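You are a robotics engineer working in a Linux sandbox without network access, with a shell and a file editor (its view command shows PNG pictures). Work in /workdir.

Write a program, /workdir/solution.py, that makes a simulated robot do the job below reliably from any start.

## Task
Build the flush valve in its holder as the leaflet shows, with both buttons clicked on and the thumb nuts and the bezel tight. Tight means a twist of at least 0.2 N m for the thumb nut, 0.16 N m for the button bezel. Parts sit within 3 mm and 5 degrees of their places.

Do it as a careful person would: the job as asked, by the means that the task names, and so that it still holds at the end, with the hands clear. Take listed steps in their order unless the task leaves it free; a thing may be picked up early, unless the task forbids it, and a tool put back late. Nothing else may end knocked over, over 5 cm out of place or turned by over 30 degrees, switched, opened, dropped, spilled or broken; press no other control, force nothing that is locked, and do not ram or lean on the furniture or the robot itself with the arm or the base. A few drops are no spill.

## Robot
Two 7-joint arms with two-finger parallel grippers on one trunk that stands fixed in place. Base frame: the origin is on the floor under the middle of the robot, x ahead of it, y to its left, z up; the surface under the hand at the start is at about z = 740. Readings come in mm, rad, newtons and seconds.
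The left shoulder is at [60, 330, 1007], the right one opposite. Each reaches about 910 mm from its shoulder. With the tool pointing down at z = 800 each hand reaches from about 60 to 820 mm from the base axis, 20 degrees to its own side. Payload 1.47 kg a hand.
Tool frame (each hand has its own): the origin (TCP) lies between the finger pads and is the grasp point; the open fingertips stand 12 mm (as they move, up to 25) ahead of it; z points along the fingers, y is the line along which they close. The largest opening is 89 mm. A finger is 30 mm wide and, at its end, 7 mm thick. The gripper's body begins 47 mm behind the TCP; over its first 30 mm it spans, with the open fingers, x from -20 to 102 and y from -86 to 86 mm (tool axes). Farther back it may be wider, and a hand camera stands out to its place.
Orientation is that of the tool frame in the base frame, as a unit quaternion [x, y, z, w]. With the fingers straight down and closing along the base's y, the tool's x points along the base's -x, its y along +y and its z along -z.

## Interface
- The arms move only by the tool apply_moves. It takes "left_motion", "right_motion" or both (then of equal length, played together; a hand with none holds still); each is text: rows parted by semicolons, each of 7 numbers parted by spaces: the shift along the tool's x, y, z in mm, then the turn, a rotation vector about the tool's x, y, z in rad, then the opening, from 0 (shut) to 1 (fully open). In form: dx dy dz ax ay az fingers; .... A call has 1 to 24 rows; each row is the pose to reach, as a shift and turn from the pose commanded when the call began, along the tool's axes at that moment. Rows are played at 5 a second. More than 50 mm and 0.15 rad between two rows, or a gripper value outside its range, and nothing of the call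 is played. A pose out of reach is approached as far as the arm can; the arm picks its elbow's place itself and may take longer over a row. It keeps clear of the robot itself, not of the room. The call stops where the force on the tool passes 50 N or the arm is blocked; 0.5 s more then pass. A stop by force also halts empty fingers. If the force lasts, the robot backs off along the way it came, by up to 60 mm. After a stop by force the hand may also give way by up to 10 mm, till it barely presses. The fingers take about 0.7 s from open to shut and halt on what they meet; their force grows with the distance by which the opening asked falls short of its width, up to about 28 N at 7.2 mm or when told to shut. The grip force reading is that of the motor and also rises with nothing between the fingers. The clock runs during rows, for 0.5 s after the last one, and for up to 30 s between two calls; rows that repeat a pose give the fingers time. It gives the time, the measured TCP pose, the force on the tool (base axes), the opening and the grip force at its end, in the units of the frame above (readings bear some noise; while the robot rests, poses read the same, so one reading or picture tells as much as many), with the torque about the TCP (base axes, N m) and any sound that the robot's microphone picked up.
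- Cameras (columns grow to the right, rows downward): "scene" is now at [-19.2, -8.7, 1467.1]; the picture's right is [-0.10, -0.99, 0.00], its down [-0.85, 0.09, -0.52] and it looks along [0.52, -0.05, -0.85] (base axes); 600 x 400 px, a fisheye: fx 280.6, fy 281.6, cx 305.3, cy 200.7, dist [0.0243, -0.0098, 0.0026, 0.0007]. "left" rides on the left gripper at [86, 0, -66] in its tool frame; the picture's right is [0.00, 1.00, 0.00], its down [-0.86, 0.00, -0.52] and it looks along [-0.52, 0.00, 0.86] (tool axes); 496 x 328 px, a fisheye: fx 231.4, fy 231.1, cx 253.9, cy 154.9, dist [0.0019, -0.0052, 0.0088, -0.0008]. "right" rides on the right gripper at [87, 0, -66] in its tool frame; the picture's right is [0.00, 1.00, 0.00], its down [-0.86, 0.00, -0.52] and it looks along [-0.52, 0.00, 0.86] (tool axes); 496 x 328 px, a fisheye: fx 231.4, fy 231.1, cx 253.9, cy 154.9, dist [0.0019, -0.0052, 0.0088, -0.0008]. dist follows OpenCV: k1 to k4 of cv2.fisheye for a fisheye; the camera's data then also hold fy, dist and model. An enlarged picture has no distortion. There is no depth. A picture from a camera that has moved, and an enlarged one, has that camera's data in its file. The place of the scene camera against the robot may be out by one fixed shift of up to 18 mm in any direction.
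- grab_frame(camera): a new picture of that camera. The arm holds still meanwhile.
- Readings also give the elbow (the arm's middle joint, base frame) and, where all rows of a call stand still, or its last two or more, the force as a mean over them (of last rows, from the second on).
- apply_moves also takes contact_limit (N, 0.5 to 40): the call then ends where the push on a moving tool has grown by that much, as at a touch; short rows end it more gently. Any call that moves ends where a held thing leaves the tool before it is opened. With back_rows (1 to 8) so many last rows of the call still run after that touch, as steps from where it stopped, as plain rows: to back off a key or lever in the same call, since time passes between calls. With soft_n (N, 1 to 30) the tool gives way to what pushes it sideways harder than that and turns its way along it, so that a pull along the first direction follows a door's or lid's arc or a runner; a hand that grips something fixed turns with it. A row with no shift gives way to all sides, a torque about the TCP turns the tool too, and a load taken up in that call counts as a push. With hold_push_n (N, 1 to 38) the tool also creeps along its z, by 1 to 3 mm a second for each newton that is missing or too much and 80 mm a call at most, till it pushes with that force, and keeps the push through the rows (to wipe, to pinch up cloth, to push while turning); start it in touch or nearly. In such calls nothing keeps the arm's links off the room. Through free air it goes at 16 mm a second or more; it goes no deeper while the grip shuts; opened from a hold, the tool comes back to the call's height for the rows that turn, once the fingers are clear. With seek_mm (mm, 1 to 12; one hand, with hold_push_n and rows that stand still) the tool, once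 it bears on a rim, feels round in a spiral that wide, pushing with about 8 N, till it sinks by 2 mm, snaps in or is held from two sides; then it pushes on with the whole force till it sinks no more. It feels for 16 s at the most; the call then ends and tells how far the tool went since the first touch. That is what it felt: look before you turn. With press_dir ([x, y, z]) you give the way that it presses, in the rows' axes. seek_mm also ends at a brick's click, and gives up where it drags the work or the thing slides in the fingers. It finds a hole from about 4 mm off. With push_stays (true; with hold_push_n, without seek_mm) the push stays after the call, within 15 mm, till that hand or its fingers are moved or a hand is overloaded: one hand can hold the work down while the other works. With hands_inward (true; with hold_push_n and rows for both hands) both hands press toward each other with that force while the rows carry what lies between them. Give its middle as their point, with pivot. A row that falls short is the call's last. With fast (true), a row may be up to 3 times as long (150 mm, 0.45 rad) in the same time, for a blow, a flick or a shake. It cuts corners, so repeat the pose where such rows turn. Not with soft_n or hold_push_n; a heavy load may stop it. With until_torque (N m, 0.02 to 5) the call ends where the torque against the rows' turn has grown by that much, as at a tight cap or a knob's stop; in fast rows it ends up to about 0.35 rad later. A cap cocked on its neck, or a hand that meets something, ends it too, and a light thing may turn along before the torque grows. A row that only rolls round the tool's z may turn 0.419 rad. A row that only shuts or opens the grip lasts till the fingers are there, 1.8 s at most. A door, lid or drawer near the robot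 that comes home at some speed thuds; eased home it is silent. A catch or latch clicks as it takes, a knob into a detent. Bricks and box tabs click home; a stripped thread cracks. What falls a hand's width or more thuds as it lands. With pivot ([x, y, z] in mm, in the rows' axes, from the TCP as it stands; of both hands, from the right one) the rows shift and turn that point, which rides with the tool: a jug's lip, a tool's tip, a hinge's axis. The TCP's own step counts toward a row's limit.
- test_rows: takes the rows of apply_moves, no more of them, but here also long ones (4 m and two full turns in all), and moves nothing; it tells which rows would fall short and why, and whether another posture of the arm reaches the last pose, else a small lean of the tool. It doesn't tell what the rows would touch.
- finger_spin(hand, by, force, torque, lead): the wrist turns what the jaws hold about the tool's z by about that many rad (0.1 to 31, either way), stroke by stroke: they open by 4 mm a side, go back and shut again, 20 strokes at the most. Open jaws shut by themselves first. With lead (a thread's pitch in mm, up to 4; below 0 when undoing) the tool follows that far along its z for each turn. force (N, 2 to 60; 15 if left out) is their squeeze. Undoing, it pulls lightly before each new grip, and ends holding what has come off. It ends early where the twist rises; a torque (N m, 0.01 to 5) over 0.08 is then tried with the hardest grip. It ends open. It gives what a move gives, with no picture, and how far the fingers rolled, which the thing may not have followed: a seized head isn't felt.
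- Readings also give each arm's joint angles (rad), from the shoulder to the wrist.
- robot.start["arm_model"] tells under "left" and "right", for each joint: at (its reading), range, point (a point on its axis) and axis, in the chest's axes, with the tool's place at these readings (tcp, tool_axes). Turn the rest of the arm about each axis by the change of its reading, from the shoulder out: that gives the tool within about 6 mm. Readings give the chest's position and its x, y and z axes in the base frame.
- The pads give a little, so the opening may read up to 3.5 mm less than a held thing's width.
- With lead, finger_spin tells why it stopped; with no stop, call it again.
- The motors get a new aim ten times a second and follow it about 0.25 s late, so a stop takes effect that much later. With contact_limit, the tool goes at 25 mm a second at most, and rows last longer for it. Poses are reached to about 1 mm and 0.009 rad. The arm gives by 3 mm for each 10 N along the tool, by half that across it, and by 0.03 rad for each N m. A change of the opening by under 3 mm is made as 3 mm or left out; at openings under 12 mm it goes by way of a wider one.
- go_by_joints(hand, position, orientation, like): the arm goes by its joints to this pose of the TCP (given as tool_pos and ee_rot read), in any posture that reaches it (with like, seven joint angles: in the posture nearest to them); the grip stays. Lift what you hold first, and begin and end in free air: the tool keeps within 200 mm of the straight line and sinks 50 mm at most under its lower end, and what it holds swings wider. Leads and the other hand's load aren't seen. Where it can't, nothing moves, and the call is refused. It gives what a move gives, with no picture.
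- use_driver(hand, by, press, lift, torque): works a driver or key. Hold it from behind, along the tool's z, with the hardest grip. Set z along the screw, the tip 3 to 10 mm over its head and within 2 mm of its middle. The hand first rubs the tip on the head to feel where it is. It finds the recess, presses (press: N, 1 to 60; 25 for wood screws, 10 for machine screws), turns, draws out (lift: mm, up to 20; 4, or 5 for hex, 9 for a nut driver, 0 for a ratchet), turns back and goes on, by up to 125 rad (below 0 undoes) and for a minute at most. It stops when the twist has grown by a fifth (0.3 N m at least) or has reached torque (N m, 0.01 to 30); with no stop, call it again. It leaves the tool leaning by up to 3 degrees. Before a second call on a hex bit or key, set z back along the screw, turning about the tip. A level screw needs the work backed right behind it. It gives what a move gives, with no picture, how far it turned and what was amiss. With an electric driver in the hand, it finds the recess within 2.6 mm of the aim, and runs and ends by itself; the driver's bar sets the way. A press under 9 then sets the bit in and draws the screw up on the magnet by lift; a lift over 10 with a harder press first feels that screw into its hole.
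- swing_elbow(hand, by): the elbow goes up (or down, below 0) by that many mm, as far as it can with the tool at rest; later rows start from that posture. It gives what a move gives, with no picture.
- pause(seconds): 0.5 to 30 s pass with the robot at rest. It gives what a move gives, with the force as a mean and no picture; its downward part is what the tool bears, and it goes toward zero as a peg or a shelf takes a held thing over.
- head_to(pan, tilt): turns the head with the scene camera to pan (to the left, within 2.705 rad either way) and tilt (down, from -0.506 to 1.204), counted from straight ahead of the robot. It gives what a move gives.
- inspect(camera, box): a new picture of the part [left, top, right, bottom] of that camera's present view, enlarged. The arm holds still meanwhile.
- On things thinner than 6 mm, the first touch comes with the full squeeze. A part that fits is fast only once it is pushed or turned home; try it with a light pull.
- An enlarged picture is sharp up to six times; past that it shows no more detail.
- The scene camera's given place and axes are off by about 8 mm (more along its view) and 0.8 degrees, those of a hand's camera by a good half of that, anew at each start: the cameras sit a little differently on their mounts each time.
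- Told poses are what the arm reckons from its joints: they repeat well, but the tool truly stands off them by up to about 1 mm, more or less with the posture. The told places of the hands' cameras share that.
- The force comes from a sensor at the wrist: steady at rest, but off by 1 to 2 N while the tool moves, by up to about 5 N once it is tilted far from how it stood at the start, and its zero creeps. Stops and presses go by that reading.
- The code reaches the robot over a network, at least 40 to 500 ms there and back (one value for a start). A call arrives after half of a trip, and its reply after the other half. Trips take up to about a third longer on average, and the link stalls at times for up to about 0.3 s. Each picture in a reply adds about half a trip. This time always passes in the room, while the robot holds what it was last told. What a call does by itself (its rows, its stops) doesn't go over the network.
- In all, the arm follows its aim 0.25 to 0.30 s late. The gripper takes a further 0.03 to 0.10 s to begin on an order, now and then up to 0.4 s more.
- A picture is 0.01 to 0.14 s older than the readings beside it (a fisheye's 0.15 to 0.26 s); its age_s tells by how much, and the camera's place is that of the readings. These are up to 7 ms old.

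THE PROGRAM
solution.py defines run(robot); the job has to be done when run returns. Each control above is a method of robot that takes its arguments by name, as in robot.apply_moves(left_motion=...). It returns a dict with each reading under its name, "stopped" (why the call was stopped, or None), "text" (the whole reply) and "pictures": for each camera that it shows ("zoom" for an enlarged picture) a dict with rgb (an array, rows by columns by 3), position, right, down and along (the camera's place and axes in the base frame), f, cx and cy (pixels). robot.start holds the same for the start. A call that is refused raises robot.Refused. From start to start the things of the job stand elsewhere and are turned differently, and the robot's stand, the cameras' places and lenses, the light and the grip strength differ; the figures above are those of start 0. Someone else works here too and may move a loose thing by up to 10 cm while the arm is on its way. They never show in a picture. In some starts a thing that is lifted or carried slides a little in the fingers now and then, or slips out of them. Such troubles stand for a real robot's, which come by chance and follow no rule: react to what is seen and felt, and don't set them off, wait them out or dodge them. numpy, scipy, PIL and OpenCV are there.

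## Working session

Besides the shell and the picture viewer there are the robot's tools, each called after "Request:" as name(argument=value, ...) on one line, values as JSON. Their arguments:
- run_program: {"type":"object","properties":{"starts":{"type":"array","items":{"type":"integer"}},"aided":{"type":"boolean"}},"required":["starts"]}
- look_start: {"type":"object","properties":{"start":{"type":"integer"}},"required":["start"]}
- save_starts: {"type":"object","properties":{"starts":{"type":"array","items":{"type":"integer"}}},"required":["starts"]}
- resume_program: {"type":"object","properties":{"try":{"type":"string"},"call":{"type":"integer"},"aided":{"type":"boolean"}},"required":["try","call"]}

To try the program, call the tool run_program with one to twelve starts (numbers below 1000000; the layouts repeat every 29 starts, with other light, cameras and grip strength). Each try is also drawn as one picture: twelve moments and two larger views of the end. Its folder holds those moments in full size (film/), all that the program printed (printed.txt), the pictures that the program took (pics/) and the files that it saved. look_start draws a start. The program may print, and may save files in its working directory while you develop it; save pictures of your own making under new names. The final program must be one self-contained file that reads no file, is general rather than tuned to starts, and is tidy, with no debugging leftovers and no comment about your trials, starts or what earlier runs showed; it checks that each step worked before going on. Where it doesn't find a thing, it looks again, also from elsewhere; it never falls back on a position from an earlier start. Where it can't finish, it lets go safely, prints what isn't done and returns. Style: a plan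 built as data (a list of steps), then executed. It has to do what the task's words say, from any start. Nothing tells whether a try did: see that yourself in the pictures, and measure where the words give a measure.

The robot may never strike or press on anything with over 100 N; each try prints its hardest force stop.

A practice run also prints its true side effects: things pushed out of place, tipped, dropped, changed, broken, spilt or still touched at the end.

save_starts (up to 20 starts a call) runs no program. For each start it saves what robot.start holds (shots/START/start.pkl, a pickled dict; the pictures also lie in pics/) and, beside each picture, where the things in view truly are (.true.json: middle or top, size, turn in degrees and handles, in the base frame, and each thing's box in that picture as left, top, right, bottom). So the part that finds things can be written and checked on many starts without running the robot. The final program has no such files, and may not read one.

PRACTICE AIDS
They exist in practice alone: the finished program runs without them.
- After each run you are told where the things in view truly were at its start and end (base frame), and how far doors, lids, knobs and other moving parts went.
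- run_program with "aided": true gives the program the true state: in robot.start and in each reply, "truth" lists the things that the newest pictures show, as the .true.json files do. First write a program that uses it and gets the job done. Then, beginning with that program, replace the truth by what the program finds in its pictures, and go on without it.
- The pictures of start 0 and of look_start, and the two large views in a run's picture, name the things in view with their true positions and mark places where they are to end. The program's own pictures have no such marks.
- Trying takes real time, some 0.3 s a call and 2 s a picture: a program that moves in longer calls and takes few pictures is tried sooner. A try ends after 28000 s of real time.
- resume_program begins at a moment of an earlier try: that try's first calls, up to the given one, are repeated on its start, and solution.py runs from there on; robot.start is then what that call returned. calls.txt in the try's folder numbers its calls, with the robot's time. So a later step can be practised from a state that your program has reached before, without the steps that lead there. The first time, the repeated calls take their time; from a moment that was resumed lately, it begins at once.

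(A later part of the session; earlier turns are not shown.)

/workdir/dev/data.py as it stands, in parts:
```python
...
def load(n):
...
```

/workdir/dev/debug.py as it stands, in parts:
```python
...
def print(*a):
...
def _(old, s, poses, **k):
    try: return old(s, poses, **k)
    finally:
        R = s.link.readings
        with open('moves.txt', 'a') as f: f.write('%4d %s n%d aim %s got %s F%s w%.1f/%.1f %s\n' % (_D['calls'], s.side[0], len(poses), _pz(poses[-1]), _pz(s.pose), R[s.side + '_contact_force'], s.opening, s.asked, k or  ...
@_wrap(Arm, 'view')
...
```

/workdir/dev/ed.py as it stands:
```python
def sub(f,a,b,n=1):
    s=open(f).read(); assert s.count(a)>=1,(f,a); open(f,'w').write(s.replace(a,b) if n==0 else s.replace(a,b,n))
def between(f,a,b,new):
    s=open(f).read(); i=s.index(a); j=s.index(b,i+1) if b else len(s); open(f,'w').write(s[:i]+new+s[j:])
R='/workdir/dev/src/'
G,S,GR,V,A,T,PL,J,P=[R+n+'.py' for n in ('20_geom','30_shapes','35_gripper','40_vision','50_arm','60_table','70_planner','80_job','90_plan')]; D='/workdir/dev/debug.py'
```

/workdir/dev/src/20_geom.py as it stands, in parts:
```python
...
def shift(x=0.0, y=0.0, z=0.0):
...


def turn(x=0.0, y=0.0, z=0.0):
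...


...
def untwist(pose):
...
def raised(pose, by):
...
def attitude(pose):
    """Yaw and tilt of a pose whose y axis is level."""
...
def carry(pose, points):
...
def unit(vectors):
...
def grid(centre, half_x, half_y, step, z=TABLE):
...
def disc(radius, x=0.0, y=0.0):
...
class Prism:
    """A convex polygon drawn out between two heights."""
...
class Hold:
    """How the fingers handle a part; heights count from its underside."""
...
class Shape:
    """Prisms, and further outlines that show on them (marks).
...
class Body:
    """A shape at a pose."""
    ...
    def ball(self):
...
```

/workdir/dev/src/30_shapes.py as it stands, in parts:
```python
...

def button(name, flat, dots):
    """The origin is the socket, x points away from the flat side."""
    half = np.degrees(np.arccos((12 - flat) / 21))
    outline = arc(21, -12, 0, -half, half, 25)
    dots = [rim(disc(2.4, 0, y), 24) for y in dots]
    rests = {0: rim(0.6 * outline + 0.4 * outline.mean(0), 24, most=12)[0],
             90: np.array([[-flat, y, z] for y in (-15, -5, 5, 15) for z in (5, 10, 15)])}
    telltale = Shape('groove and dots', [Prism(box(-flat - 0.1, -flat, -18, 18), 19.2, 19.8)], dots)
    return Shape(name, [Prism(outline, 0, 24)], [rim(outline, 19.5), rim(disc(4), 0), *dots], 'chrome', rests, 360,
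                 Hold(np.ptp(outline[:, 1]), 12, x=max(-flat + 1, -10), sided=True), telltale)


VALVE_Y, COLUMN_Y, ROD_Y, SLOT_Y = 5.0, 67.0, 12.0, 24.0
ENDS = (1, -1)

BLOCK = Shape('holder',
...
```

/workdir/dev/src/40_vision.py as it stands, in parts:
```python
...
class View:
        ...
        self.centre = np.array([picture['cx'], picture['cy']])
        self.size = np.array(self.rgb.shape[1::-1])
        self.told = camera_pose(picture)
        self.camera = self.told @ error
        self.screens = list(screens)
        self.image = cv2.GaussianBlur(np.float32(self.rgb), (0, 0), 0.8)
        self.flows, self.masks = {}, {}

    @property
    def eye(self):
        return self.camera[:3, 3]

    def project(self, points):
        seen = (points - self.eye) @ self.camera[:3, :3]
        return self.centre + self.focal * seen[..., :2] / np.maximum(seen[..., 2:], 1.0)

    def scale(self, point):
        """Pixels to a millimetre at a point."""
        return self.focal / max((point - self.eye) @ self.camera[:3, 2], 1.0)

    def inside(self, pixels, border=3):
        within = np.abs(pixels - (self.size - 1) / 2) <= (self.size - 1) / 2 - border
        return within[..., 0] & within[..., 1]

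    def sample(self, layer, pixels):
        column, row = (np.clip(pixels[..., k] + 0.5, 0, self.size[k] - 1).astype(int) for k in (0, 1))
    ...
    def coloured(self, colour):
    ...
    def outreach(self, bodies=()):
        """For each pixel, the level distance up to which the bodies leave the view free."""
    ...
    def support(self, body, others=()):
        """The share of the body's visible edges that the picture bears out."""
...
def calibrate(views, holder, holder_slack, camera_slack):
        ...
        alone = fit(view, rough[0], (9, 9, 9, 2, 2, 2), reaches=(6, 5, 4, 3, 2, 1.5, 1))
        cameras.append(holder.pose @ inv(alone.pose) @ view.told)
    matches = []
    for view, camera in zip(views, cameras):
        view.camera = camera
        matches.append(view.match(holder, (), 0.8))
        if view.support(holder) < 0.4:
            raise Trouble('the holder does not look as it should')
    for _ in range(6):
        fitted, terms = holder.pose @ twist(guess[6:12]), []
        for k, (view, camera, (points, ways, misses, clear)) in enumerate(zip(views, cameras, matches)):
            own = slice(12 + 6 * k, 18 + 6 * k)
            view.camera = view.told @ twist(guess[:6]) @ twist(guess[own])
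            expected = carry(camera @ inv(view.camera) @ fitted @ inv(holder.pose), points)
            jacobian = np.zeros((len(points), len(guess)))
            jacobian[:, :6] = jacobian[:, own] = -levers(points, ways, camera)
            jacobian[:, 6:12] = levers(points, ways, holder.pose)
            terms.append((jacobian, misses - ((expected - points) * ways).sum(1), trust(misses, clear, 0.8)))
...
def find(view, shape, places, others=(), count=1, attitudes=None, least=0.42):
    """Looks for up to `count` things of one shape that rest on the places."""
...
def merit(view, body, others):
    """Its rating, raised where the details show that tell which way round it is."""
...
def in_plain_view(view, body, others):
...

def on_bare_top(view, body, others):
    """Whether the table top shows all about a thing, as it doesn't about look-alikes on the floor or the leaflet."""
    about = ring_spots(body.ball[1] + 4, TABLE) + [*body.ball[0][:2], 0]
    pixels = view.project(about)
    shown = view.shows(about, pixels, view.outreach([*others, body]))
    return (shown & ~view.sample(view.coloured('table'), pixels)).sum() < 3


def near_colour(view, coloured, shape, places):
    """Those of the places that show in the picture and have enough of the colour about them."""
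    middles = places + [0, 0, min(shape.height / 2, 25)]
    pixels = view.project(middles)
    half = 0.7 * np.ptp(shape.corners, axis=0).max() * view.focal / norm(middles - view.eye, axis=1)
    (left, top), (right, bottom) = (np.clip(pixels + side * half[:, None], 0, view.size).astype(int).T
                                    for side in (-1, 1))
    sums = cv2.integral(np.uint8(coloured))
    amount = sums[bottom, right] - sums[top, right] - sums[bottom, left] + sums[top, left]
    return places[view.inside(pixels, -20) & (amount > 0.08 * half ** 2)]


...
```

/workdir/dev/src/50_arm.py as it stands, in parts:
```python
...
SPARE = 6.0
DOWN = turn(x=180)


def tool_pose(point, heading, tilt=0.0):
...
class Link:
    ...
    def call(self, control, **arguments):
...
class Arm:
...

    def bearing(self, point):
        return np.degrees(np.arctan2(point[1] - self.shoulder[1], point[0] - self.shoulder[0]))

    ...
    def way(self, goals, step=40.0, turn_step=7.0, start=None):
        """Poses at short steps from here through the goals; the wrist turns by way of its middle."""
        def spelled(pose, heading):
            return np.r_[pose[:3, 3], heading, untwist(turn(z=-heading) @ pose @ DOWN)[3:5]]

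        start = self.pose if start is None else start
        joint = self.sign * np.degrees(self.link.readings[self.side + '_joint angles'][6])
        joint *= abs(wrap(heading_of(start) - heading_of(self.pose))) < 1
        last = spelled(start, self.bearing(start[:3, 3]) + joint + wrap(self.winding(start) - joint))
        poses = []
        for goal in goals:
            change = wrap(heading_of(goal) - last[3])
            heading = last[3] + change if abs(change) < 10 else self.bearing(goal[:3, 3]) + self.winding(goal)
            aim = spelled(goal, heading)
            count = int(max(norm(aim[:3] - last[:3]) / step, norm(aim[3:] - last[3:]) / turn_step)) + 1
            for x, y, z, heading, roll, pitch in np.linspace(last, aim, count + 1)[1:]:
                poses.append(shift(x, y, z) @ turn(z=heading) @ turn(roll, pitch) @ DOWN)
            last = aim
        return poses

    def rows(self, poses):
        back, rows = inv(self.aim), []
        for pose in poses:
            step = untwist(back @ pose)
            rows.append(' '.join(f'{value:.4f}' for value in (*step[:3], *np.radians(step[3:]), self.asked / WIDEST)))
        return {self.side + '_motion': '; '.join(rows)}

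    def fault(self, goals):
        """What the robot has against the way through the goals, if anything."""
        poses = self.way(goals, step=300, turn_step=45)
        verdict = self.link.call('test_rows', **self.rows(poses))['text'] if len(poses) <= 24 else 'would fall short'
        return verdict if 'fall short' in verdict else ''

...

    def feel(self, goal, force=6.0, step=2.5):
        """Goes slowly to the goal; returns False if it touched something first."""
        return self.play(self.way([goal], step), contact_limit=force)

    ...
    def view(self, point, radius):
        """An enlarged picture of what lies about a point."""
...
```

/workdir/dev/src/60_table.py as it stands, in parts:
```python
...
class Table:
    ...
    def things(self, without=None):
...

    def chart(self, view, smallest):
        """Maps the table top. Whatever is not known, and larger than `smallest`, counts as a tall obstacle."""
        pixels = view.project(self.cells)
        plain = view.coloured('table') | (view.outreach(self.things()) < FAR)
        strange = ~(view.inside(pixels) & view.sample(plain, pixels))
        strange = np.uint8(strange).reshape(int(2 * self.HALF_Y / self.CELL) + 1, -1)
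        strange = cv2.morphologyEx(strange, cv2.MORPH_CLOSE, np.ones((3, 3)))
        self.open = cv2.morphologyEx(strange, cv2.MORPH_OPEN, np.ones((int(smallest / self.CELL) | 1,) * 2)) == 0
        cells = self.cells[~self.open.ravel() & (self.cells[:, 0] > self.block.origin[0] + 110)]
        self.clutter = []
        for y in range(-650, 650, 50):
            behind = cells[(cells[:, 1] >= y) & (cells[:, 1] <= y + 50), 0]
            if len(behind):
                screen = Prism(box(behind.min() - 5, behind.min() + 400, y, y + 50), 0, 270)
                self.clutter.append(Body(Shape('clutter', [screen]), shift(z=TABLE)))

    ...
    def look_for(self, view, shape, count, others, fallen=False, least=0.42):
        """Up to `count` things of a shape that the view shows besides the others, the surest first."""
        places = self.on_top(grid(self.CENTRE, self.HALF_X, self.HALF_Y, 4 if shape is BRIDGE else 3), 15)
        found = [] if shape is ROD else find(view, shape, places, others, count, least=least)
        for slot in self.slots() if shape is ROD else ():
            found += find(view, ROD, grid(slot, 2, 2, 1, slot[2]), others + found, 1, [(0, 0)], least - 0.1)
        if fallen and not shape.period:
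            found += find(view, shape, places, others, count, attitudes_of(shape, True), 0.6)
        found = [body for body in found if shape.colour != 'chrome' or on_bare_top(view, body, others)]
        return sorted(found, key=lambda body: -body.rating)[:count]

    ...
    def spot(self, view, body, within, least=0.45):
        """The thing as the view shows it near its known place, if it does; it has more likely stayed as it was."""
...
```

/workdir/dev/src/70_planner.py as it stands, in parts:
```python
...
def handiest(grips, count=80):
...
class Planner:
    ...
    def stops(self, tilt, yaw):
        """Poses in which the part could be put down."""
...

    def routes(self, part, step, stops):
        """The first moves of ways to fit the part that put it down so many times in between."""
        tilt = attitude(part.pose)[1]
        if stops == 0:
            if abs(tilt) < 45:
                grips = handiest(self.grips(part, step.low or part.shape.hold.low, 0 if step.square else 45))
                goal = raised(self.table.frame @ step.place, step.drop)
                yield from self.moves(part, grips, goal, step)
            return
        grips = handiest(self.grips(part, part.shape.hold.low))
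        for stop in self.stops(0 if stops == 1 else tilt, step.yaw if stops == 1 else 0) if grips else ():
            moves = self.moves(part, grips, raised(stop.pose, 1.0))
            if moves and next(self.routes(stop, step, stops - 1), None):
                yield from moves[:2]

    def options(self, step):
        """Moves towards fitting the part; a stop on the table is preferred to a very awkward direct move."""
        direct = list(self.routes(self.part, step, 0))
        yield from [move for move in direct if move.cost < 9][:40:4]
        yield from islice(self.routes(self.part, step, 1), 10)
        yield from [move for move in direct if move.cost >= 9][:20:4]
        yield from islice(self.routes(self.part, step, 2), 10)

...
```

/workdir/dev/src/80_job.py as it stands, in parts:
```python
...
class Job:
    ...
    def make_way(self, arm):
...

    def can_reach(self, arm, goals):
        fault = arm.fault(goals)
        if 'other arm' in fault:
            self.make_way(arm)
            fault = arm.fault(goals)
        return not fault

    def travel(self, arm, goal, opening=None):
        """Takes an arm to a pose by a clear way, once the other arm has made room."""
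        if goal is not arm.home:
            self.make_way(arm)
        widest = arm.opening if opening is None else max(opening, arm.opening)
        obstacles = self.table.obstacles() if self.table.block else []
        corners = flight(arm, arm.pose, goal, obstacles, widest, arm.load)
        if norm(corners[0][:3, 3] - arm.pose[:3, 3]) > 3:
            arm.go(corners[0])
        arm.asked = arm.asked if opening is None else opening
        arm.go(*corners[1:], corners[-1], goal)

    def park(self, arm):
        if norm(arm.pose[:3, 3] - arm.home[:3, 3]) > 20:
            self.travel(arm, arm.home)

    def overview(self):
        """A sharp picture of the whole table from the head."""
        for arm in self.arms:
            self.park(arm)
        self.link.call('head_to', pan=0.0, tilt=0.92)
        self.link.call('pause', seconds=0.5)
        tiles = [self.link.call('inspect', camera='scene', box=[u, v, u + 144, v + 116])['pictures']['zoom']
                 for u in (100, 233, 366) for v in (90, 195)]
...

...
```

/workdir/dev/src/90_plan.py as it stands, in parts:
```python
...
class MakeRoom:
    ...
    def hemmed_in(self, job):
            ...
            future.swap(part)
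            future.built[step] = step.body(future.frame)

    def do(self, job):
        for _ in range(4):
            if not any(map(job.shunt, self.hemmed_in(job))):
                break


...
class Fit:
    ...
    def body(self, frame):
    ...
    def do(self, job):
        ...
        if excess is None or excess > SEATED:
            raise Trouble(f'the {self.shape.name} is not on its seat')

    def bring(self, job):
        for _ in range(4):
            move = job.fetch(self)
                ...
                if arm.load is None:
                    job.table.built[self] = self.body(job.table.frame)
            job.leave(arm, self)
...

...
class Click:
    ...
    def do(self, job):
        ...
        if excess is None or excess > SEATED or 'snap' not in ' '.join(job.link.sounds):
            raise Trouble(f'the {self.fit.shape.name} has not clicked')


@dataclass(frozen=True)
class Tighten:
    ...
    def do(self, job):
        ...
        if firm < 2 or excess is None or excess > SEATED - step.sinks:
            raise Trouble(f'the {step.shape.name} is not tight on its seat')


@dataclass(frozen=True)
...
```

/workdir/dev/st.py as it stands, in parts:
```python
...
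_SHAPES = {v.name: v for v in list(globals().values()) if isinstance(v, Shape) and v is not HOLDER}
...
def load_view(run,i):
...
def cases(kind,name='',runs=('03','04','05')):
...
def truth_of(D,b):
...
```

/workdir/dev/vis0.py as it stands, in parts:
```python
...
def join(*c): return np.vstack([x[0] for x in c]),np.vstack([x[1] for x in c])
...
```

View /tmp/t.png

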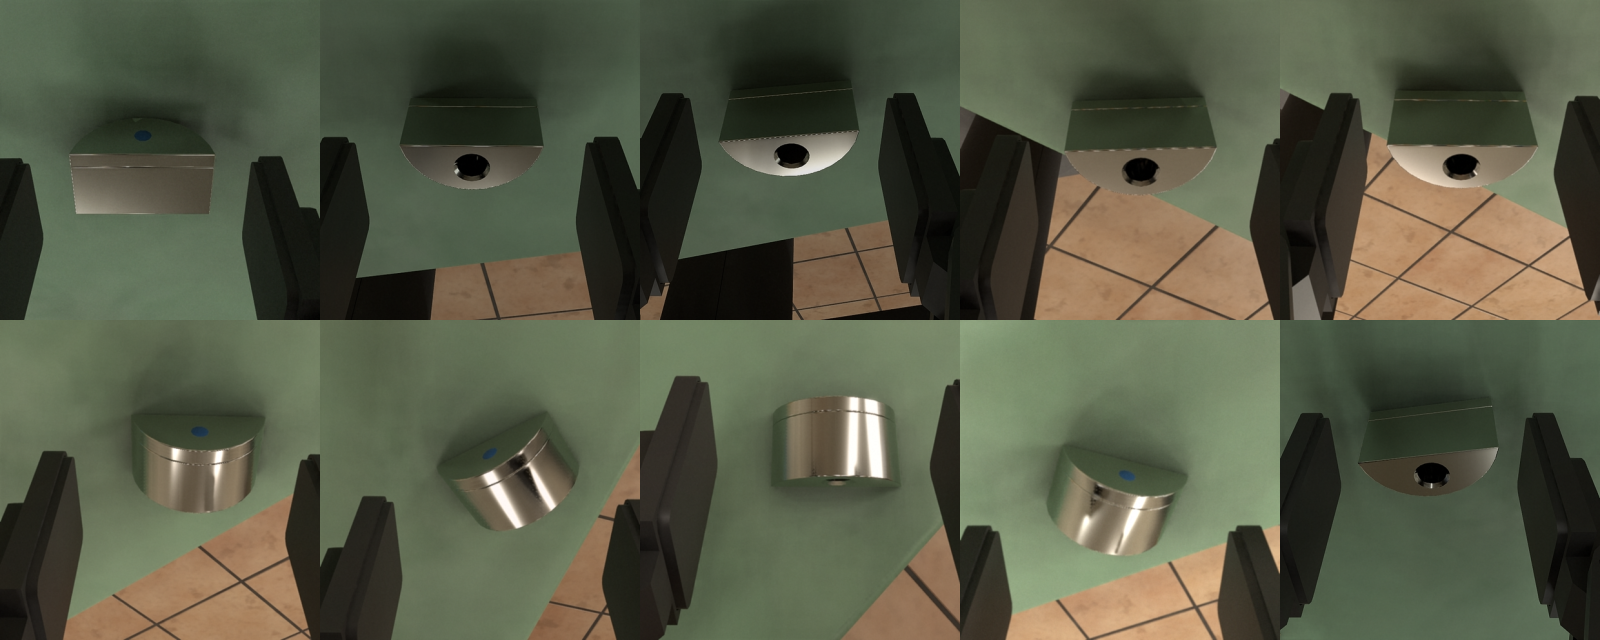

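```bash
cd /workdir && cp -r dev/src /tmp/src_034 && cat > /tmp/e.py <<'E'
exec(open('/workdir/dev/ed.py').read())
between(S,'def button(','VALVE_Y, COLUMN_Y','''def button(name, flat, dots):
    """The origin is the socket, x points away from the flat side."""
    half = np.degrees(np.arccos((12 - flat) / 21))
    outline = arc(21, -12, 0, -half, half, 25)
    face = 0.7 * outline + 0.3 * outline.mean(0)
    marks = [rim(outline, 19.5), rim(disc(5.2), 0), *(rim(disc(2.4, 0, y), 24) for y in dots)]
    rests = {0: rim(face, 24, most=12)[0], 180: rim(face, 0, most=12)[0],
             90: np.array([[-flat, y, z] for y in (-15, -5, 5, 15) for z in (5, 10, 15)]),
             -90: np.array([[x, y, z] for x, y in arc(21, -12, 0, -24, 24, 4) for z in (5, 10, 15)])}
    telltale = Shape('groove, socket and dots', [Prism(box(-flat - 0.1, -flat, -18, 18), 19.2, 19.8)], marks)
    return Shape(name, [Prism(outline, 0, 24)], marks, 'chrome', rests, 360,
                 Hold(np.ptp(outline[:, 1]), 12, x=max(-flat + 1, -10), sided=True), telltale)


''')
between(V,'def on_bare_top(','def near_colour(','''def on_bare_top(view, shape, places, others):
    """Those of the places about which the table top shows, unlike about look-alikes on the floor or the leaflet."""
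    middles = places + [0, 0, shape.height / 2]
    radii = (norm(np.ptp(shape.corners, axis=0)) / 2 + 3) * view.focal / norm(middles - view.eye, axis=1)
    pixels = view.project(middles)[:, None] + radii[:, None, None] * disc(1)[::2]
    bare, covered = (view.inside(pixels) & view.sample(mask, pixels)
                     for mask in (view.coloured('table'), view.outreach(others) < FAR))
    return places[(bare.sum(1) > 3) & ((bare | covered).sum(1) > 9)]


''')
sub(T,'''        found = [] if shape is ROD else find(''','''        if shape.colour == 'chrome':
            places = on_bare_top(view, shape, near_colour(view, view.coloured(shape.colour), shape, places), others)
        found = [] if shape is ROD else find(''')
sub(T,'''        found = [body for body in found if shape.colour != 'chrome' or on_bare_top(view, body, others)]
''','')
# rows: rotation vectors run on past half a turn
between(A,'    def rows(self','    def fault(','''    def rows(self, poses):
        back, rows, last = inv(self.aim), [], np.zeros(3)
        for pose in poses:
            step = untwist(back @ pose)
            last = min((step[3:], step[3:] - 360 * unit(step[3:])), key=lambda turned: norm(turned - last))
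            rows.append(' '.join(f'{value:.4f}' for value in (*step[:3], *np.radians(last), self.asked / WIDEST)))
        return {self.side + '_motion': '; '.join(rows)}

''')
sub(A,'''DOWN = turn(x=180)
''','''DOWN = turn(x=180)
AT_EASE = (0.2, -0.8, -0.3, 2.3, -0.2, 1.6, 0.3)  # joint angles (rad) with the elbow up and the wrist bent down
''')
sub(A,'''    def bearing(self, point):''','''    @property
    def joints(self):
        return np.array(self.link.readings[self.side + '_joint angles'])

    @property
    def contorted(self):
        """Whether the wrist has turned over, which leaves it little range."""
        return (np.abs(self.joints - AT_EASE)[4:6] > 1.6).any()

    def bearing(self, point):''')
sub(A,"np.degrees(self.link.readings[self.side + '_joint angles'][6])","np.degrees(self.joints[6])")
sub(A,'''    def feel(self, goal''','''    def untangle(self):
        self.link.call('go_by_joints', hand=self.side, position=self.home[:3, 3].tolist(), like=list(AT_EASE),
                       orientation=Rotation.from_matrix(self.home[:3, :3]).as_quat().tolist())
        self.aim = self.pose

    def feel(self, goal''')
between(J,'    def can_reach(','    def travel(','''    def can_reach(self, arm, goals):
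        fault = arm.fault(goals)
        if 'other arm' in fault:
            self.make_way(arm)
            fault = arm.fault(goals)
        if fault and arm.contorted and not arm.load:
            self.park(arm)
            fault = arm.fault(goals)
        return not fault

''')
between(J,'    def park(','    def overview(','''    def park(self, arm):
        try:
            if norm(arm.pose[:3, 3] - arm.home[:3, 3]) > 20:
                self.travel(arm, arm.home)
        finally:
            if arm.contorted and arm.pose[2, 3] > TABLE + 300:
                arm.untangle()

''')
# nominal pose once done
sub(T,'''    def chart(self''','''    def settle(self, step, sunk=False):
        """Notes a part as on its seat."""
        self.built[step] = step.body(raised(self.frame, -step.sinks if sunk else 0))

    def chart(self''')
sub(P,"future.built[step] = step.body(future.frame)","future.settle(step)")
sub(P,"job.table.built[self] = self.body(job.table.frame)","job.table.settle(self)")
sub(P,'''is not on its seat')

    def bring''','''is not on its seat')
        job.table.settle(self)

    def bring''')
sub(P,'''has not clicked')
''','''has not clicked')
        job.table.settle(self.fit, sunk=True)
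''')
sub(P,'''is not tight on its seat')
''','''is not tight on its seat')
        job.table.settle(step, sunk=True)
''')
sub(P,'''        for _ in range(4):
            move = job.fetch''','''        for _ in range(6):
            move = job.fetch''')
between(PL,'    def routes(','    def options(','''    def routes(self, part, step, stops):
        """The first moves of ways to fit the part that put it down so many times in between.

        For a part that is upside down, the way ends where it lies on its side.
        """
        tilt = attitude(part.pose)[1]
        if stops == 0 and abs(tilt) < 45:
            grips = handiest(self.grips(part, step.low or part.shape.hold.low, 0 if step.square else 45))
            yield from self.moves(part, grips, raised(self.table.frame @ step.place, step.drop), step)
        if stops == 0 and abs(tilt) < 135:
            return
        grips = handiest(self.grips(part, part.shape.hold.low))
        rest = (90, 0) if stops == 0 else (0, step.yaw) if stops == 1 and abs(tilt) < 135 else (tilt, 0)
        for stop in self.stops(*rest) if grips else ():
            moves = self.moves(part, grips, raised(stop.pose, 1.0))
            if moves and (stops == 0 or next(self.routes(stop, step, stops - 1), None)):
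                yield from moves[:2]

''')
sub(D,"s.opening, s.asked, k or ''))","s.opening, s.asked, str(k or '') + str(s.joints)))")
E
python /tmp/e.py && cat > /tmp/b1.py <<'E'
exec(open('/workdir/dev/st.py').read())
# every spot/refresh view of a button: attitude found against truth
bad=0;n=0
for kind in ('spot','refresh'):
  for r,c,l in cases(kind,'',runs=tuple(sys.argv[1:]) or ('034','030')):
    if 'flush button' not in l and not (kind=='spot' and 'None' in l): continue
    try: v,t,D=load_view(r,c)
    except Exception as e: continue
    for b in t.loose:
        if b.shape not in (SMALL_BUTTON,LARGE_BUTTON) or (b.shape.name not in l and 'None' not in l): continue
        T=truth_of(D,b)
        if not T or norm(T['centre']-b.ball[0])>14: continue
        t0=time.time(); s=t.spot(v,b,14 if kind=='refresh' else 5,0.35); n+=1
        res={}
        for tilt in (0,90,180,-90):
            f=find(v,b.shape,grid(T['centre'],9,9,1.5),t.things(b),1,[(y,tilt) for y in range(0,360,15)],0.2)
            res[tilt]=round(merit(v,f[0],t.things(b)),2) if f else 0
        o=sorted(res.values())
        wrong=not s or abs(abs(attitude(s.pose)[1])-T['tilt'])>10
        if wrong or o[-1]-o[-2]<0.25: print(r,c,kind,b.shape.name[:5],'true',T['yaw'],T['tilt'],'got',attitude(s.pose).round() if s else None,'r%.2f'%s.rating if s else '',{k:float(x) for k,x in res.items()},'WRONG' if wrong else '')
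print(n)
E
python /tmp/b1.py
```

```text
030_start1 91 spot small true 86.0 90 got None  {0: 0.0, 90: 0.0, 180: 0.0, -90: 0.0} WRONG
030_start1 91 spot large true 172.0 0 got None  {0: 0.0, 90: 0.0, 180: 0.0, -90: 0.0} WRONG
030_start13 236 spot large true 92.0 0 got None  {0: 0.0, 90: 0.0, 180: 0.0, -90: 0.0} WRONG
030_start13 588 spot large true 92.0 0 got [91. -0.] r1.00 {0: 0.0, 90: 0.0, 180: 0.0, -90: 0.0} 
030_start13 602 spot large true 92.0 0 got [91. -0.] r1.00 {0: 0.0, 90: 0.0, 180: 0.0, -90: 0.0} 
030_start13 616 spot small true 114.0 90 got None  {0: 0.0, 90: 0.0, 180: 0.0, -90: 0.0} WRONG
030_start13 616 spot large true 92.0 0 got [91. -0.] r1.00 {0: 0.0, 90: 0.0, 180: 0.0, -90: 0.0} 
030_start4 235 spot small true -146.0 90 got None  {0: 0.0, 90: 0.0, 180: 0.0, -90: 0.0} WRONG
030_start4 235 spot large true -107.0 0 got None  {0: 0.0, 90: 0.0, 180: 0.0, -90: 0.0} WRONG
034_start17 90 spot large true -32.0 0 got None  {0: 0.0, 90: 0.0, 180: 0.0, -90: 0.0} WRONG
034_start17 90 spot small true 128.0 90 got None  {0: 0.0, 90: 0.0, 180: 0.0, -90: 0.0} WRONG
034_start19 92 spot large true -17.0 0 got None  {0: 0.0, 90: 0.0, 180: 0.0, -90: 0.0} WRONG
034_start19 92 spot small true 179.0 90 got [-2. 90.] r0.95 {0: 0.0, 90: 0.78, 180: 0.0, -90: 0.56} 
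034_start19 623 spot small true 179.0 90 got [-1. 90.] r0.97 {0: 0.39, 90: 1.36, 180: 0.53, -90: 1.3} 
034_start3 113 spot large true 21.0 0 got None  {0: 0.0, 90: 0.0, 180: 0.0, -90: 0.0} WRONG
034_start3 113 spot small true 152.0 90 got None  {0: 0.0, 90: 0.0, 180: 0.0, -90: 0.0} WRONG
034_start4 52 spot small true -146.0 90 got None  {0: 0.0, 90: 0.0, 180: 0.0, -90: 0.0} WRONG
034_start8 157 spot small true -45.0 90 got None  {0: 0.0, 90: 0.0, 180: 0.0, -90: 0.0} WRONG
034_start8 157 spot large true -157.0 0 got None  {0: 0.0, 90: 0.0, 180: 0.0, -90: 0.0} WRONG
034_start9 682 spot small true -169.0 90 got [11. 90.] r1.00 {0: 0.74, 90: 1.37, 180: 0.51, -90: 1.19} 
034_start9 686 spot small true -169.0 90 got [11. 90.] r1.00 {0: 0.54, 90: 1.39, 180: 0.94, -90: 1.18} 
030_start13 579 refresh large true 92.0 0 got [92.  0.] r0.84 {0: 1.02, 90: 0.75, 180: 0.94, -90: 0.71} 
030_start13 593 refresh large true 92.0 0 got [92.  0.] r0.95 {0: 1.24, 90: 0.76, 180: 1.09, -90: 0.62} 
030_start13 607 refresh large true 92.0 0 got [93.  0.] r0.97 {0: 1.34, 90: 0.8, 180: 1.16, -90: 0.71} 
030_start13 621 refresh large true 92.0 0 got [91.  0.] r0.97 {0: 1.31, 90: 0.77, 180: 1.13, -90: 0.7} 
030_start13 722 refresh small true 151.0 90 got [60. 90.] r0.83 {0: 0.75, 90: 1.03, 180: 0.69, -90: 0.82} 
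030_start13 767 refresh small true -95.0 0 got [84. -0.] r0.82 {0: 1.02, 90: 0.59, 180: 0.82, -90: 0.57} 
030_start4 577 refresh large true -107.0 0 got [-106.   -0.] r0.64 {0: 0.79, 90: 0.73, 180: 0.52, -90: 0.46} 
030_start4 608 refresh large true -107.0 0 got [-106.    0.] r0.62 {0: 0.74, 90: 0.57, 180: 0.51, -90: 0.5} 
030_start4 618 refresh large true -107.0 0 got [-106.    0.] r0.60 {0: 0.74, 90: 0.72, 180: 0.46, -90: 0.78} 
030_start4 628 refresh large true -107.0 0 got [-107.    0.] r0.63 {0: 0.75, 90: 0.77, 180: 0.53, -90: 0.46} 
030_start4 633 refresh large true -107.0 0 got [-107.  -90.] r0.52 {0: 0.58, 90: 0.57, 180: 0.49, -90: 0.65} WRONG
034_start1 549 refresh large true 172.0 0 got [173.  -0.] r0.72 {0: 0.82, 90: 0.53, 180: 0.73, -90: 0.65} 
034_start1 626 refresh small true 86.0 90 got [-94.  90.] r0.93 {0: 0.62, 90: 1.29, 180: 0.67, -90: 1.13} 
034_start1 630 refresh small true 86.0 90 got [-94.  90.] r0.93 {0: 0.58, 90: 1.28, 180: 0.63, -90: 1.1} 
034_start1 638 refresh small true 86.0 90 got [-94.  90.] r0.93 {0: 0.63, 90: 1.3, 180: 0.65, -90: 1.17} 
034_start1 642 refresh small true 86.0 90 got [-94.  90.] r0.94 {0: 0.5, 90: 1.26, 180: 0.62, -90: 1.12} 
034_start1 646 refresh small true 86.0 90 got [-94.  90.] r0.94 {0: 0.53, 90: 1.29, 180: 0.61, -90: 1.25} 
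034_start1 650 refresh small true 86.0 90 got [-94.  90.] r0.94 {0: 0.49, 90: 1.3, 180: 0.59, -90: 1.2} 
034_start1 654 refresh small true 86.0 90 got [-94.  90.] r0.93 {0: 0.64, 90: 1.29, 180: 0.63, -90: 1.11} 
034_start11 593 refresh large true -91.0 0 got [-91.   0.] r0.84 {0: 1.01, 90: 0.78, 180: 0.8, -90: 0.57} 
034_start11 643 refresh small true 106.0 90 got [-74.  90.] r0.96 {0: 0.78, 90: 1.32, 180: 0.76, -90: 1.25} 
034_start11 647 refresh small true 106.0 90 got [-74.  90.] r0.97 {0: 0.81, 90: 1.34, 180: 0.84, -90: 1.21} 
034_start11 651 refresh small true 106.0 90 got [-74.  90.] r0.99 {0: 0.84, 90: 1.38, 180: 0.82, -90: 1.24} 
034_start11 655 refresh small true 106.0 90 got [-74.  90.] r1.00 {0: 0.81, 90: 1.38, 180: 0.78, -90: 1.22} 
034_start11 659 refresh small true 106.0 90 got [-74.  90.] r0.99 {0: 0.89, 90: 1.38, 180: 0.74, -90: 1.26} 
034_start11 663 refresh small true 106.0 90 got [-74.  90.] r1.00 {0: 0.8, 90: 1.39, 180: 0.71, -90: 1.24} 
034_start11 667 refresh small true 106.0 90 got [-74.  90.] r0.99 {0: 0.86, 90: 1.37, 180: 0.75, -90: 1.28} 
034_start11 671 refresh small true 106.0 90 got [-74.  90.] r0.97 {0: 0.89, 90: 1.34, 180: 0.87, -90: 1.22} 
034_start17 668 refresh small true 150.0 90 got [58. 90.] r0.85 {0: 0.64, 90: 1.09, 180: 0.72, -90: 0.87} 
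034_start18 663 refresh small true -121.0 90 got [-29.  90.] r0.76 {0: 0.56, 90: 1.01, 180: 0.52, -90: 0.96} 
034_start18 696 refresh small true 1.0 0 got [-180.   -0.] r0.82 {0: 0.89, 90: 0.61, 180: 0.67, -90: 0.71} 
034_start19 618 refresh small true 179.0 90 got [-2. 90.] r0.93 {0: 0.68, 90: 1.25, 180: 0.62, -90: 1.22} 
034_start19 646 refresh small true 150.0 90 got [59. 90.] r0.75 {0: 0.75, 90: 0.96, 180: 0.84, -90: 0.86} 
034_start3 662 refresh small true 150.0 90 got [59. 90.] r0.79 {0: 0.57, 90: 1.01, 180: 0.82, -90: 0.92} 
034_start3 687 refresh small true -94.0 0 got [86.  0.] r0.79 {0: 0.86, 90: 0.64, 180: 0.7, -90: 0.63} 
034_start4 656 refresh small true -11.0 180 got [169.  -0.] r0.78 {0: 0.84, 90: 0.52, 180: 0.86, -90: 0.53} WRONG
034_start4 736 refresh small true -90.0 180 got [-89. 180.] r0.90 {0: 0.91, 90: 0.56, 180: 1.14, -90: 0.72} 
034_start6 554 refresh large true 104.0 0 got [102.   0.] r0.77 {0: 0.95, 90: 0.54, 180: 0.79, -90: 0.65} 
034_start8 557 refresh large true -157.0 0 got [-157.    0.] r0.77 {0: 0.94, 90: 0.69, 180: 0.83, -90: 0.62} 
034_start8 609 refresh small true -45.0 90 got [135.  90.] r0.65 {0: 0.55, 90: 0.55, 180: 0.64, -90: 0.54} 
034_start8 635 refresh small true 150.0 90 got [59. 90.] r0.77 {0: 0.71, 90: 0.92, 180: 0.85, -90: 0.9} 
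034_start8 660 refresh small true -96.0 0 got [84.  0.] r0.77 {0: 0.83, 90: 0.43, 180: 0.76, -90: 0.61} 
034_start9 626 refresh large true -82.0 0 got [-83.  -0.] r0.72 {0: 0.95, 90: 0.6, 180: 0.74, -90: 0.6} 
034_start9 677 refresh small true -169.0 90 got [10. 90.] r0.98 {0: 0.94, 90: 1.29, 180: 0.68, -90: 1.12} 
034_start9 709 refresh small true 34.0 180 got [-148.   -0.] r0.76 {0: 0.83, 90: 0.57, 180: 0.83, -90: 0.75} WRONG
034_start9 816 refresh small true 138.0 90 got [-42.  90.] r0.73 {0: 0.61, 90: 0.9, 180: 0.6, -90: 1.0} 
034_start9 830 refresh small true 138.0 90 got [-95.  -0.] r0.54 {0: 0.83, 90: 0.77, 180: 0.75, -90: 0.72} WRONG
034_start9 843 refresh small true 138.0 90 got [137.  90.] r0.65 {0: 0.87, 90: 1.1, 180: 0.64, -90: 0.85} 
034_start9 869 refresh small true 138.0 90 got [-164.  180.] r0.56 {0: 0.59, 90: 0.83, 180: 0.67, -90: 0.99} WRONG
173
```

```bash
cd /workdir && cat > /tmp/b2.py <<'E'
exec(open('/workdir/dev/st.py').read())
# collect hypotheses for button views
out=[]; seen=set()
for kind in ('spot','refresh'):
  for r,c,l in cases(kind,'',runs=('034','030')):
    if (r,c) in seen or (r=='034_start1' and c>630) or (r=='034_start11' and c>648): continue
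    seen.add((r,c))
    if kind=='spot' and 'flush button' not in l and 'None' not in l: continue
    try: v,t,D=load_view(r,c)
    except Exception as e: continue
    for shape in (SMALL_BUTTON,LARGE_BUTTON):
        T=[x for x in D['truth'] if x['name']==shape.name]
        if not T or T[0]['centre'][2]>760: continue
        T=T[0]; others=[b for b in t.things() if b.shape is not shape]
        probe=Body(shape,shift(*T['centre'][:2],TABLE))
        if not v.inside(v.project(np.array(T['centre'])),30) or not in_plain_view(v,probe,others) and shape.name not in l: continue
        H=[]
        for tilt in (0,90,180,-90):
            for y0 in (0,180):
                f=find(v,shape,grid(T['centre'],9,9,1.5),others,1,[(y+y0,tilt) for y in range(0,180,15)],0.2)
                if f: H.append((f[0].pose,f[0].rating))
        out.append((r,c,kind,shape.name,T,H))
pickle.dump(out,open('/tmp/buttons.pkl','wb')); print(len(out))
E
time python /tmp/b2.py
```

```text
254
real	2m55.227s
user	2m53.126s
sys	0m0.800s
```

```bash
cd /workdir && cat > /tmp/b3.py <<'E'
exec(open('/workdir/dev/st.py').read())
from functools import lru_cache
@lru_cache(None)
def facets(shape):
    p=shape.prisms[0]; pts=[];ns=[]
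    for z in np.linspace(p.low+3,p.high-3,4):
        a,d=rim(p.polygon,z); pts.append(a); ns.append(np.cross(d,[0,0,1]))
    face=grid(p.polygon.mean(0),20,20,5)[:,:2]; face=face[(face@p.normals.T<p.offsets-1.5).all(1)&(norm(face,axis=1)>6.5)]
    for z,s in ((p.low,-1),(p.high,1)): pts.append(np.c_[face,np.full(len(face),z)]); ns.append(np.tile([0,0,s],(len(face),1)))
    return np.vstack(pts),np.vstack(ns)
def mirror(v,b):
    P,N=facets(b.shape); P=carry(b.pose,P); N=N@b.pose[:3,:3].T; R=unit(P-v.eye); f=(R*N).sum(1); rise=R[:,2]-2*f*N[:,2]
    w=np.maximum(-f,0)*(abs(rise)>0.25); px=v.project(P)
    return (w*(v.sample(v.coloured('chrome'),px)==(rise>0))).sum()/w.sum()
def dots(v,b):
    ys=(0,) if b.shape is SMALL_BUTTON else (4,-4); f=unit(v.eye-b.middle)@b.pose[:3,2]
    P=carry(b.pose,[[dx,y+dy,24 if f>0 else 0] for y in ys for dx,dy in ((0,0),(1,0),(-1,0),(0,1),(0,-1))])
    return f,v.sample(v.tints,v.project(P)).mean(0)
rows=[]
for r,c,kind,name,T,H in pickle.load(open('/tmp/buttons.pkl','rb')):
    v,t,D=load_view(r,c); s=_SHAPES[name]; others=[b for b in t.things() if b.shape is not s]; hs=[]
    for p,rt in H:
        b=Body(s,p); b.rating=rt; f,tint=dots(v,b)
        hs.append(dict(att=attitude(p),sup=v.support(b,others),r=rt,m=merit(v,b,others),mir=mirror(v,b),f=f,tint=tint,d=norm((b.ball[0]-T['centre'])[:2])))
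    rows.append((r,c,kind,name,T,v.scale(np.array(T['centre'])),hs))
pickle.dump(rows,open('/tmp/b3.pkl','wb'))
for r,c,kind,name,T,sc,hs in rows:
    if (r,c) in (('034_start4',656),('034_start4',661),('034_start9',816),('034_start9',830),('034_start9',843),('034_start9',823),('034_start19',618),('034_start18',663),('034_start8',660),('034_start8',609)) and name[0]=='s':
        print(r,c,T['yaw'],T['tilt'],'scale %.1f'%sc)
        for h in sorted(hs,key=lambda h:-h['m'])[:4]: print('    ',h['att'].round(),'sup %.2f m %.2f mir %.2f f %.2f'%(h['sup'],h['m'],h['mir'],h['f']),h['tint'])
E
python /tmp/b3.py
```

```text
034_start4 661 -11.0 180 scale 4.9
     [ -11. -180.] sup 1.00 m 1.38 mir 1.00 f -0.78 [ 0.16  0.16 -2.8 ]
     [ -11. -180.] sup 1.00 m 1.38 mir 1.00 f -0.78 [ 0.16  0.16 -2.8 ]
     [163.  -0.] sup 0.53 m 0.58 mir 0.89 f 0.77 [ 0.2   0.15 -2.85]
     [163.  -0.] sup 0.53 m 0.55 mir 0.91 f 0.77 [ 0.2   0.15 -2.86]
034_start9 823 138.0 90 scale 5.1
     [137. -90.] sup 0.97 m 1.35 mir 0.96 f 0.64 [-0.41  0.75 -0.72]
     [-43. -90.] sup 0.72 m 0.78 mir 0.96 f -0.64 [-0.4   0.75 -0.73]
     [-133.   90.] sup 0.59 m 0.69 mir 0.72 f -0.10 [ 0.2  -0.01  0.27]
     [159.  -0.] sup 0.54 m 0.66 mir 0.71 f 0.77 [ 0.21 -0.04 -0.08]
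034_start18 663 -121.0 90 scale 1.4
     [-29.  90.] sup 0.76 m 1.01 mir 0.99 f 0.14 [ 0.13  0.06 -0.09]
     [150. -90.] sup 0.69 m 0.96 mir 0.82 f 0.14 [ 0.14  0.06 -0.01]
     [-154. -180.] sup 0.58 m 0.71 mir 0.86 f -0.99 [0.16 0.1  0.79]
     [-3. 90.] sup 0.56 m 0.68 mir 0.63 f 0.08 [ 0.01  0.01 -0.34]
034_start19 618 179.0 90 scale 1.4
     [-2. 90.] sup 0.93 m 1.25 mir 1.00 f -0.01 [0.14 0.04 0.09]
     [-180.  -90.] sup 0.87 m 1.22 mir 0.73 f -0.02 [ 0.15  0.03 -0.02]
     [178.  90.] sup 0.74 m 0.81 mir 1.00 f 0.01 [0.14 0.04 0.09]
     [  0. -90.] sup 0.68 m 0.76 mir 0.78 f 0.03 [ 0.15  0.03 -0.02]
034_start4 656 -11.0 180 scale 1.3
     [ -10. -180.] sup 0.76 m 0.86 mir 1.00 f -0.92 [ 0.22 -0.22 -1.48]
     [ -10. -180.] sup 0.76 m 0.86 mir 1.00 f -0.92 [ 0.22 -0.22 -1.48]
     [169.   0.] sup 0.78 m 0.84 mir 1.00 f 0.92 [ 0.22 -0.22 -1.48]
     [169.   0.] sup 0.78 m 0.84 mir 1.00 f 0.92 [ 0.22 -0.22 -1.48]
034_start8 609 -45.0 90 scale 1.5
     [ -44. -180.] sup 0.53 m 0.64 mir 0.41 f -0.97 [ 0.2   0.03 -0.13]
     [38.  0.] sup 0.44 m 0.55 mir 0.56 f 0.97 [0.19 0.07 0.5 ]
     [140.  90.] sup 0.48 m 0.55 mir 0.99 f -0.25 [ 0.15 -0.   -0.37]
     [-44.  90.] sup 0.49 m 0.55 mir 1.00 f 0.24 [ 0.13 -0.04 -0.56]
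034_start8 660 -96.0 0 scale 1.4
     [84.  0.] sup 0.77 m 0.83 mir 0.92 f 0.92 [-0.08  0.57  0.  ]
     [ -96. -180.] sup 0.70 m 0.76 mir 0.96 f -0.92 [-0.05  0.53  0.02]
     [ 90. -90.] sup 0.50 m 0.61 mir 0.66 f 0.39 [-0.02  0.   -0.74]
     [-48.   0.] sup 0.48 m 0.61 mir 0.78 f 0.92 [-0.06  0.55  0.  ]
034_start9 816 138.0 90 scale 1.4
     [139. -90.] sup 0.76 m 1.00 mir 0.95 f -0.11 [ 0.14 -0.01 -0.26]
     [-41.  90.] sup 0.71 m 0.90 mir 0.79 f -0.11 [ 0.1  -0.01 -0.37]
     [138.  90.] sup 0.64 m 0.84 mir 0.63 f 0.10 [ 0.01  0.01 -0.33]
     [-43. -90.] sup 0.64 m 0.81 mir 0.77 f 0.11 [ 0.02  0.02 -0.31]
034_start9 830 138.0 90 scale 1.4
     [-13.  -0.] sup 0.65 m 0.83 mir 0.72 f 1.00 [ 0.22 -0.05 -0.19]
     [166.  90.] sup 0.62 m 0.78 mir 0.63 f -0.08 [ 0.03  0.02 -0.49]
     [-30.  90.] sup 0.64 m 0.77 mir 0.60 f 0.10 [ 0.04  0.03 -0.41]
     [-42. -90.] sup 0.64 m 0.76 mir 0.99 f -0.13 [ 0.11  0.09 -0.21]
034_start9 843 138.0 90 scale 1.4
     [-43.  90.] sup 0.83 m 1.10 mir 0.80 f -0.05 [ 0.13  0.02 -0.16]
     [138. -90.] sup 0.74 m 0.94 mir 0.95 f -0.05 [ 0.14  0.02 -0.17]
     [109.   0.] sup 0.68 m 0.87 mir 0.76 f 0.94 [ 0.22 -0.03 -0.15]
     [137.  90.] sup 0.64 m 0.85 mir 0.63 f 0.03 [ 0.01  0.02 -0.21]
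```

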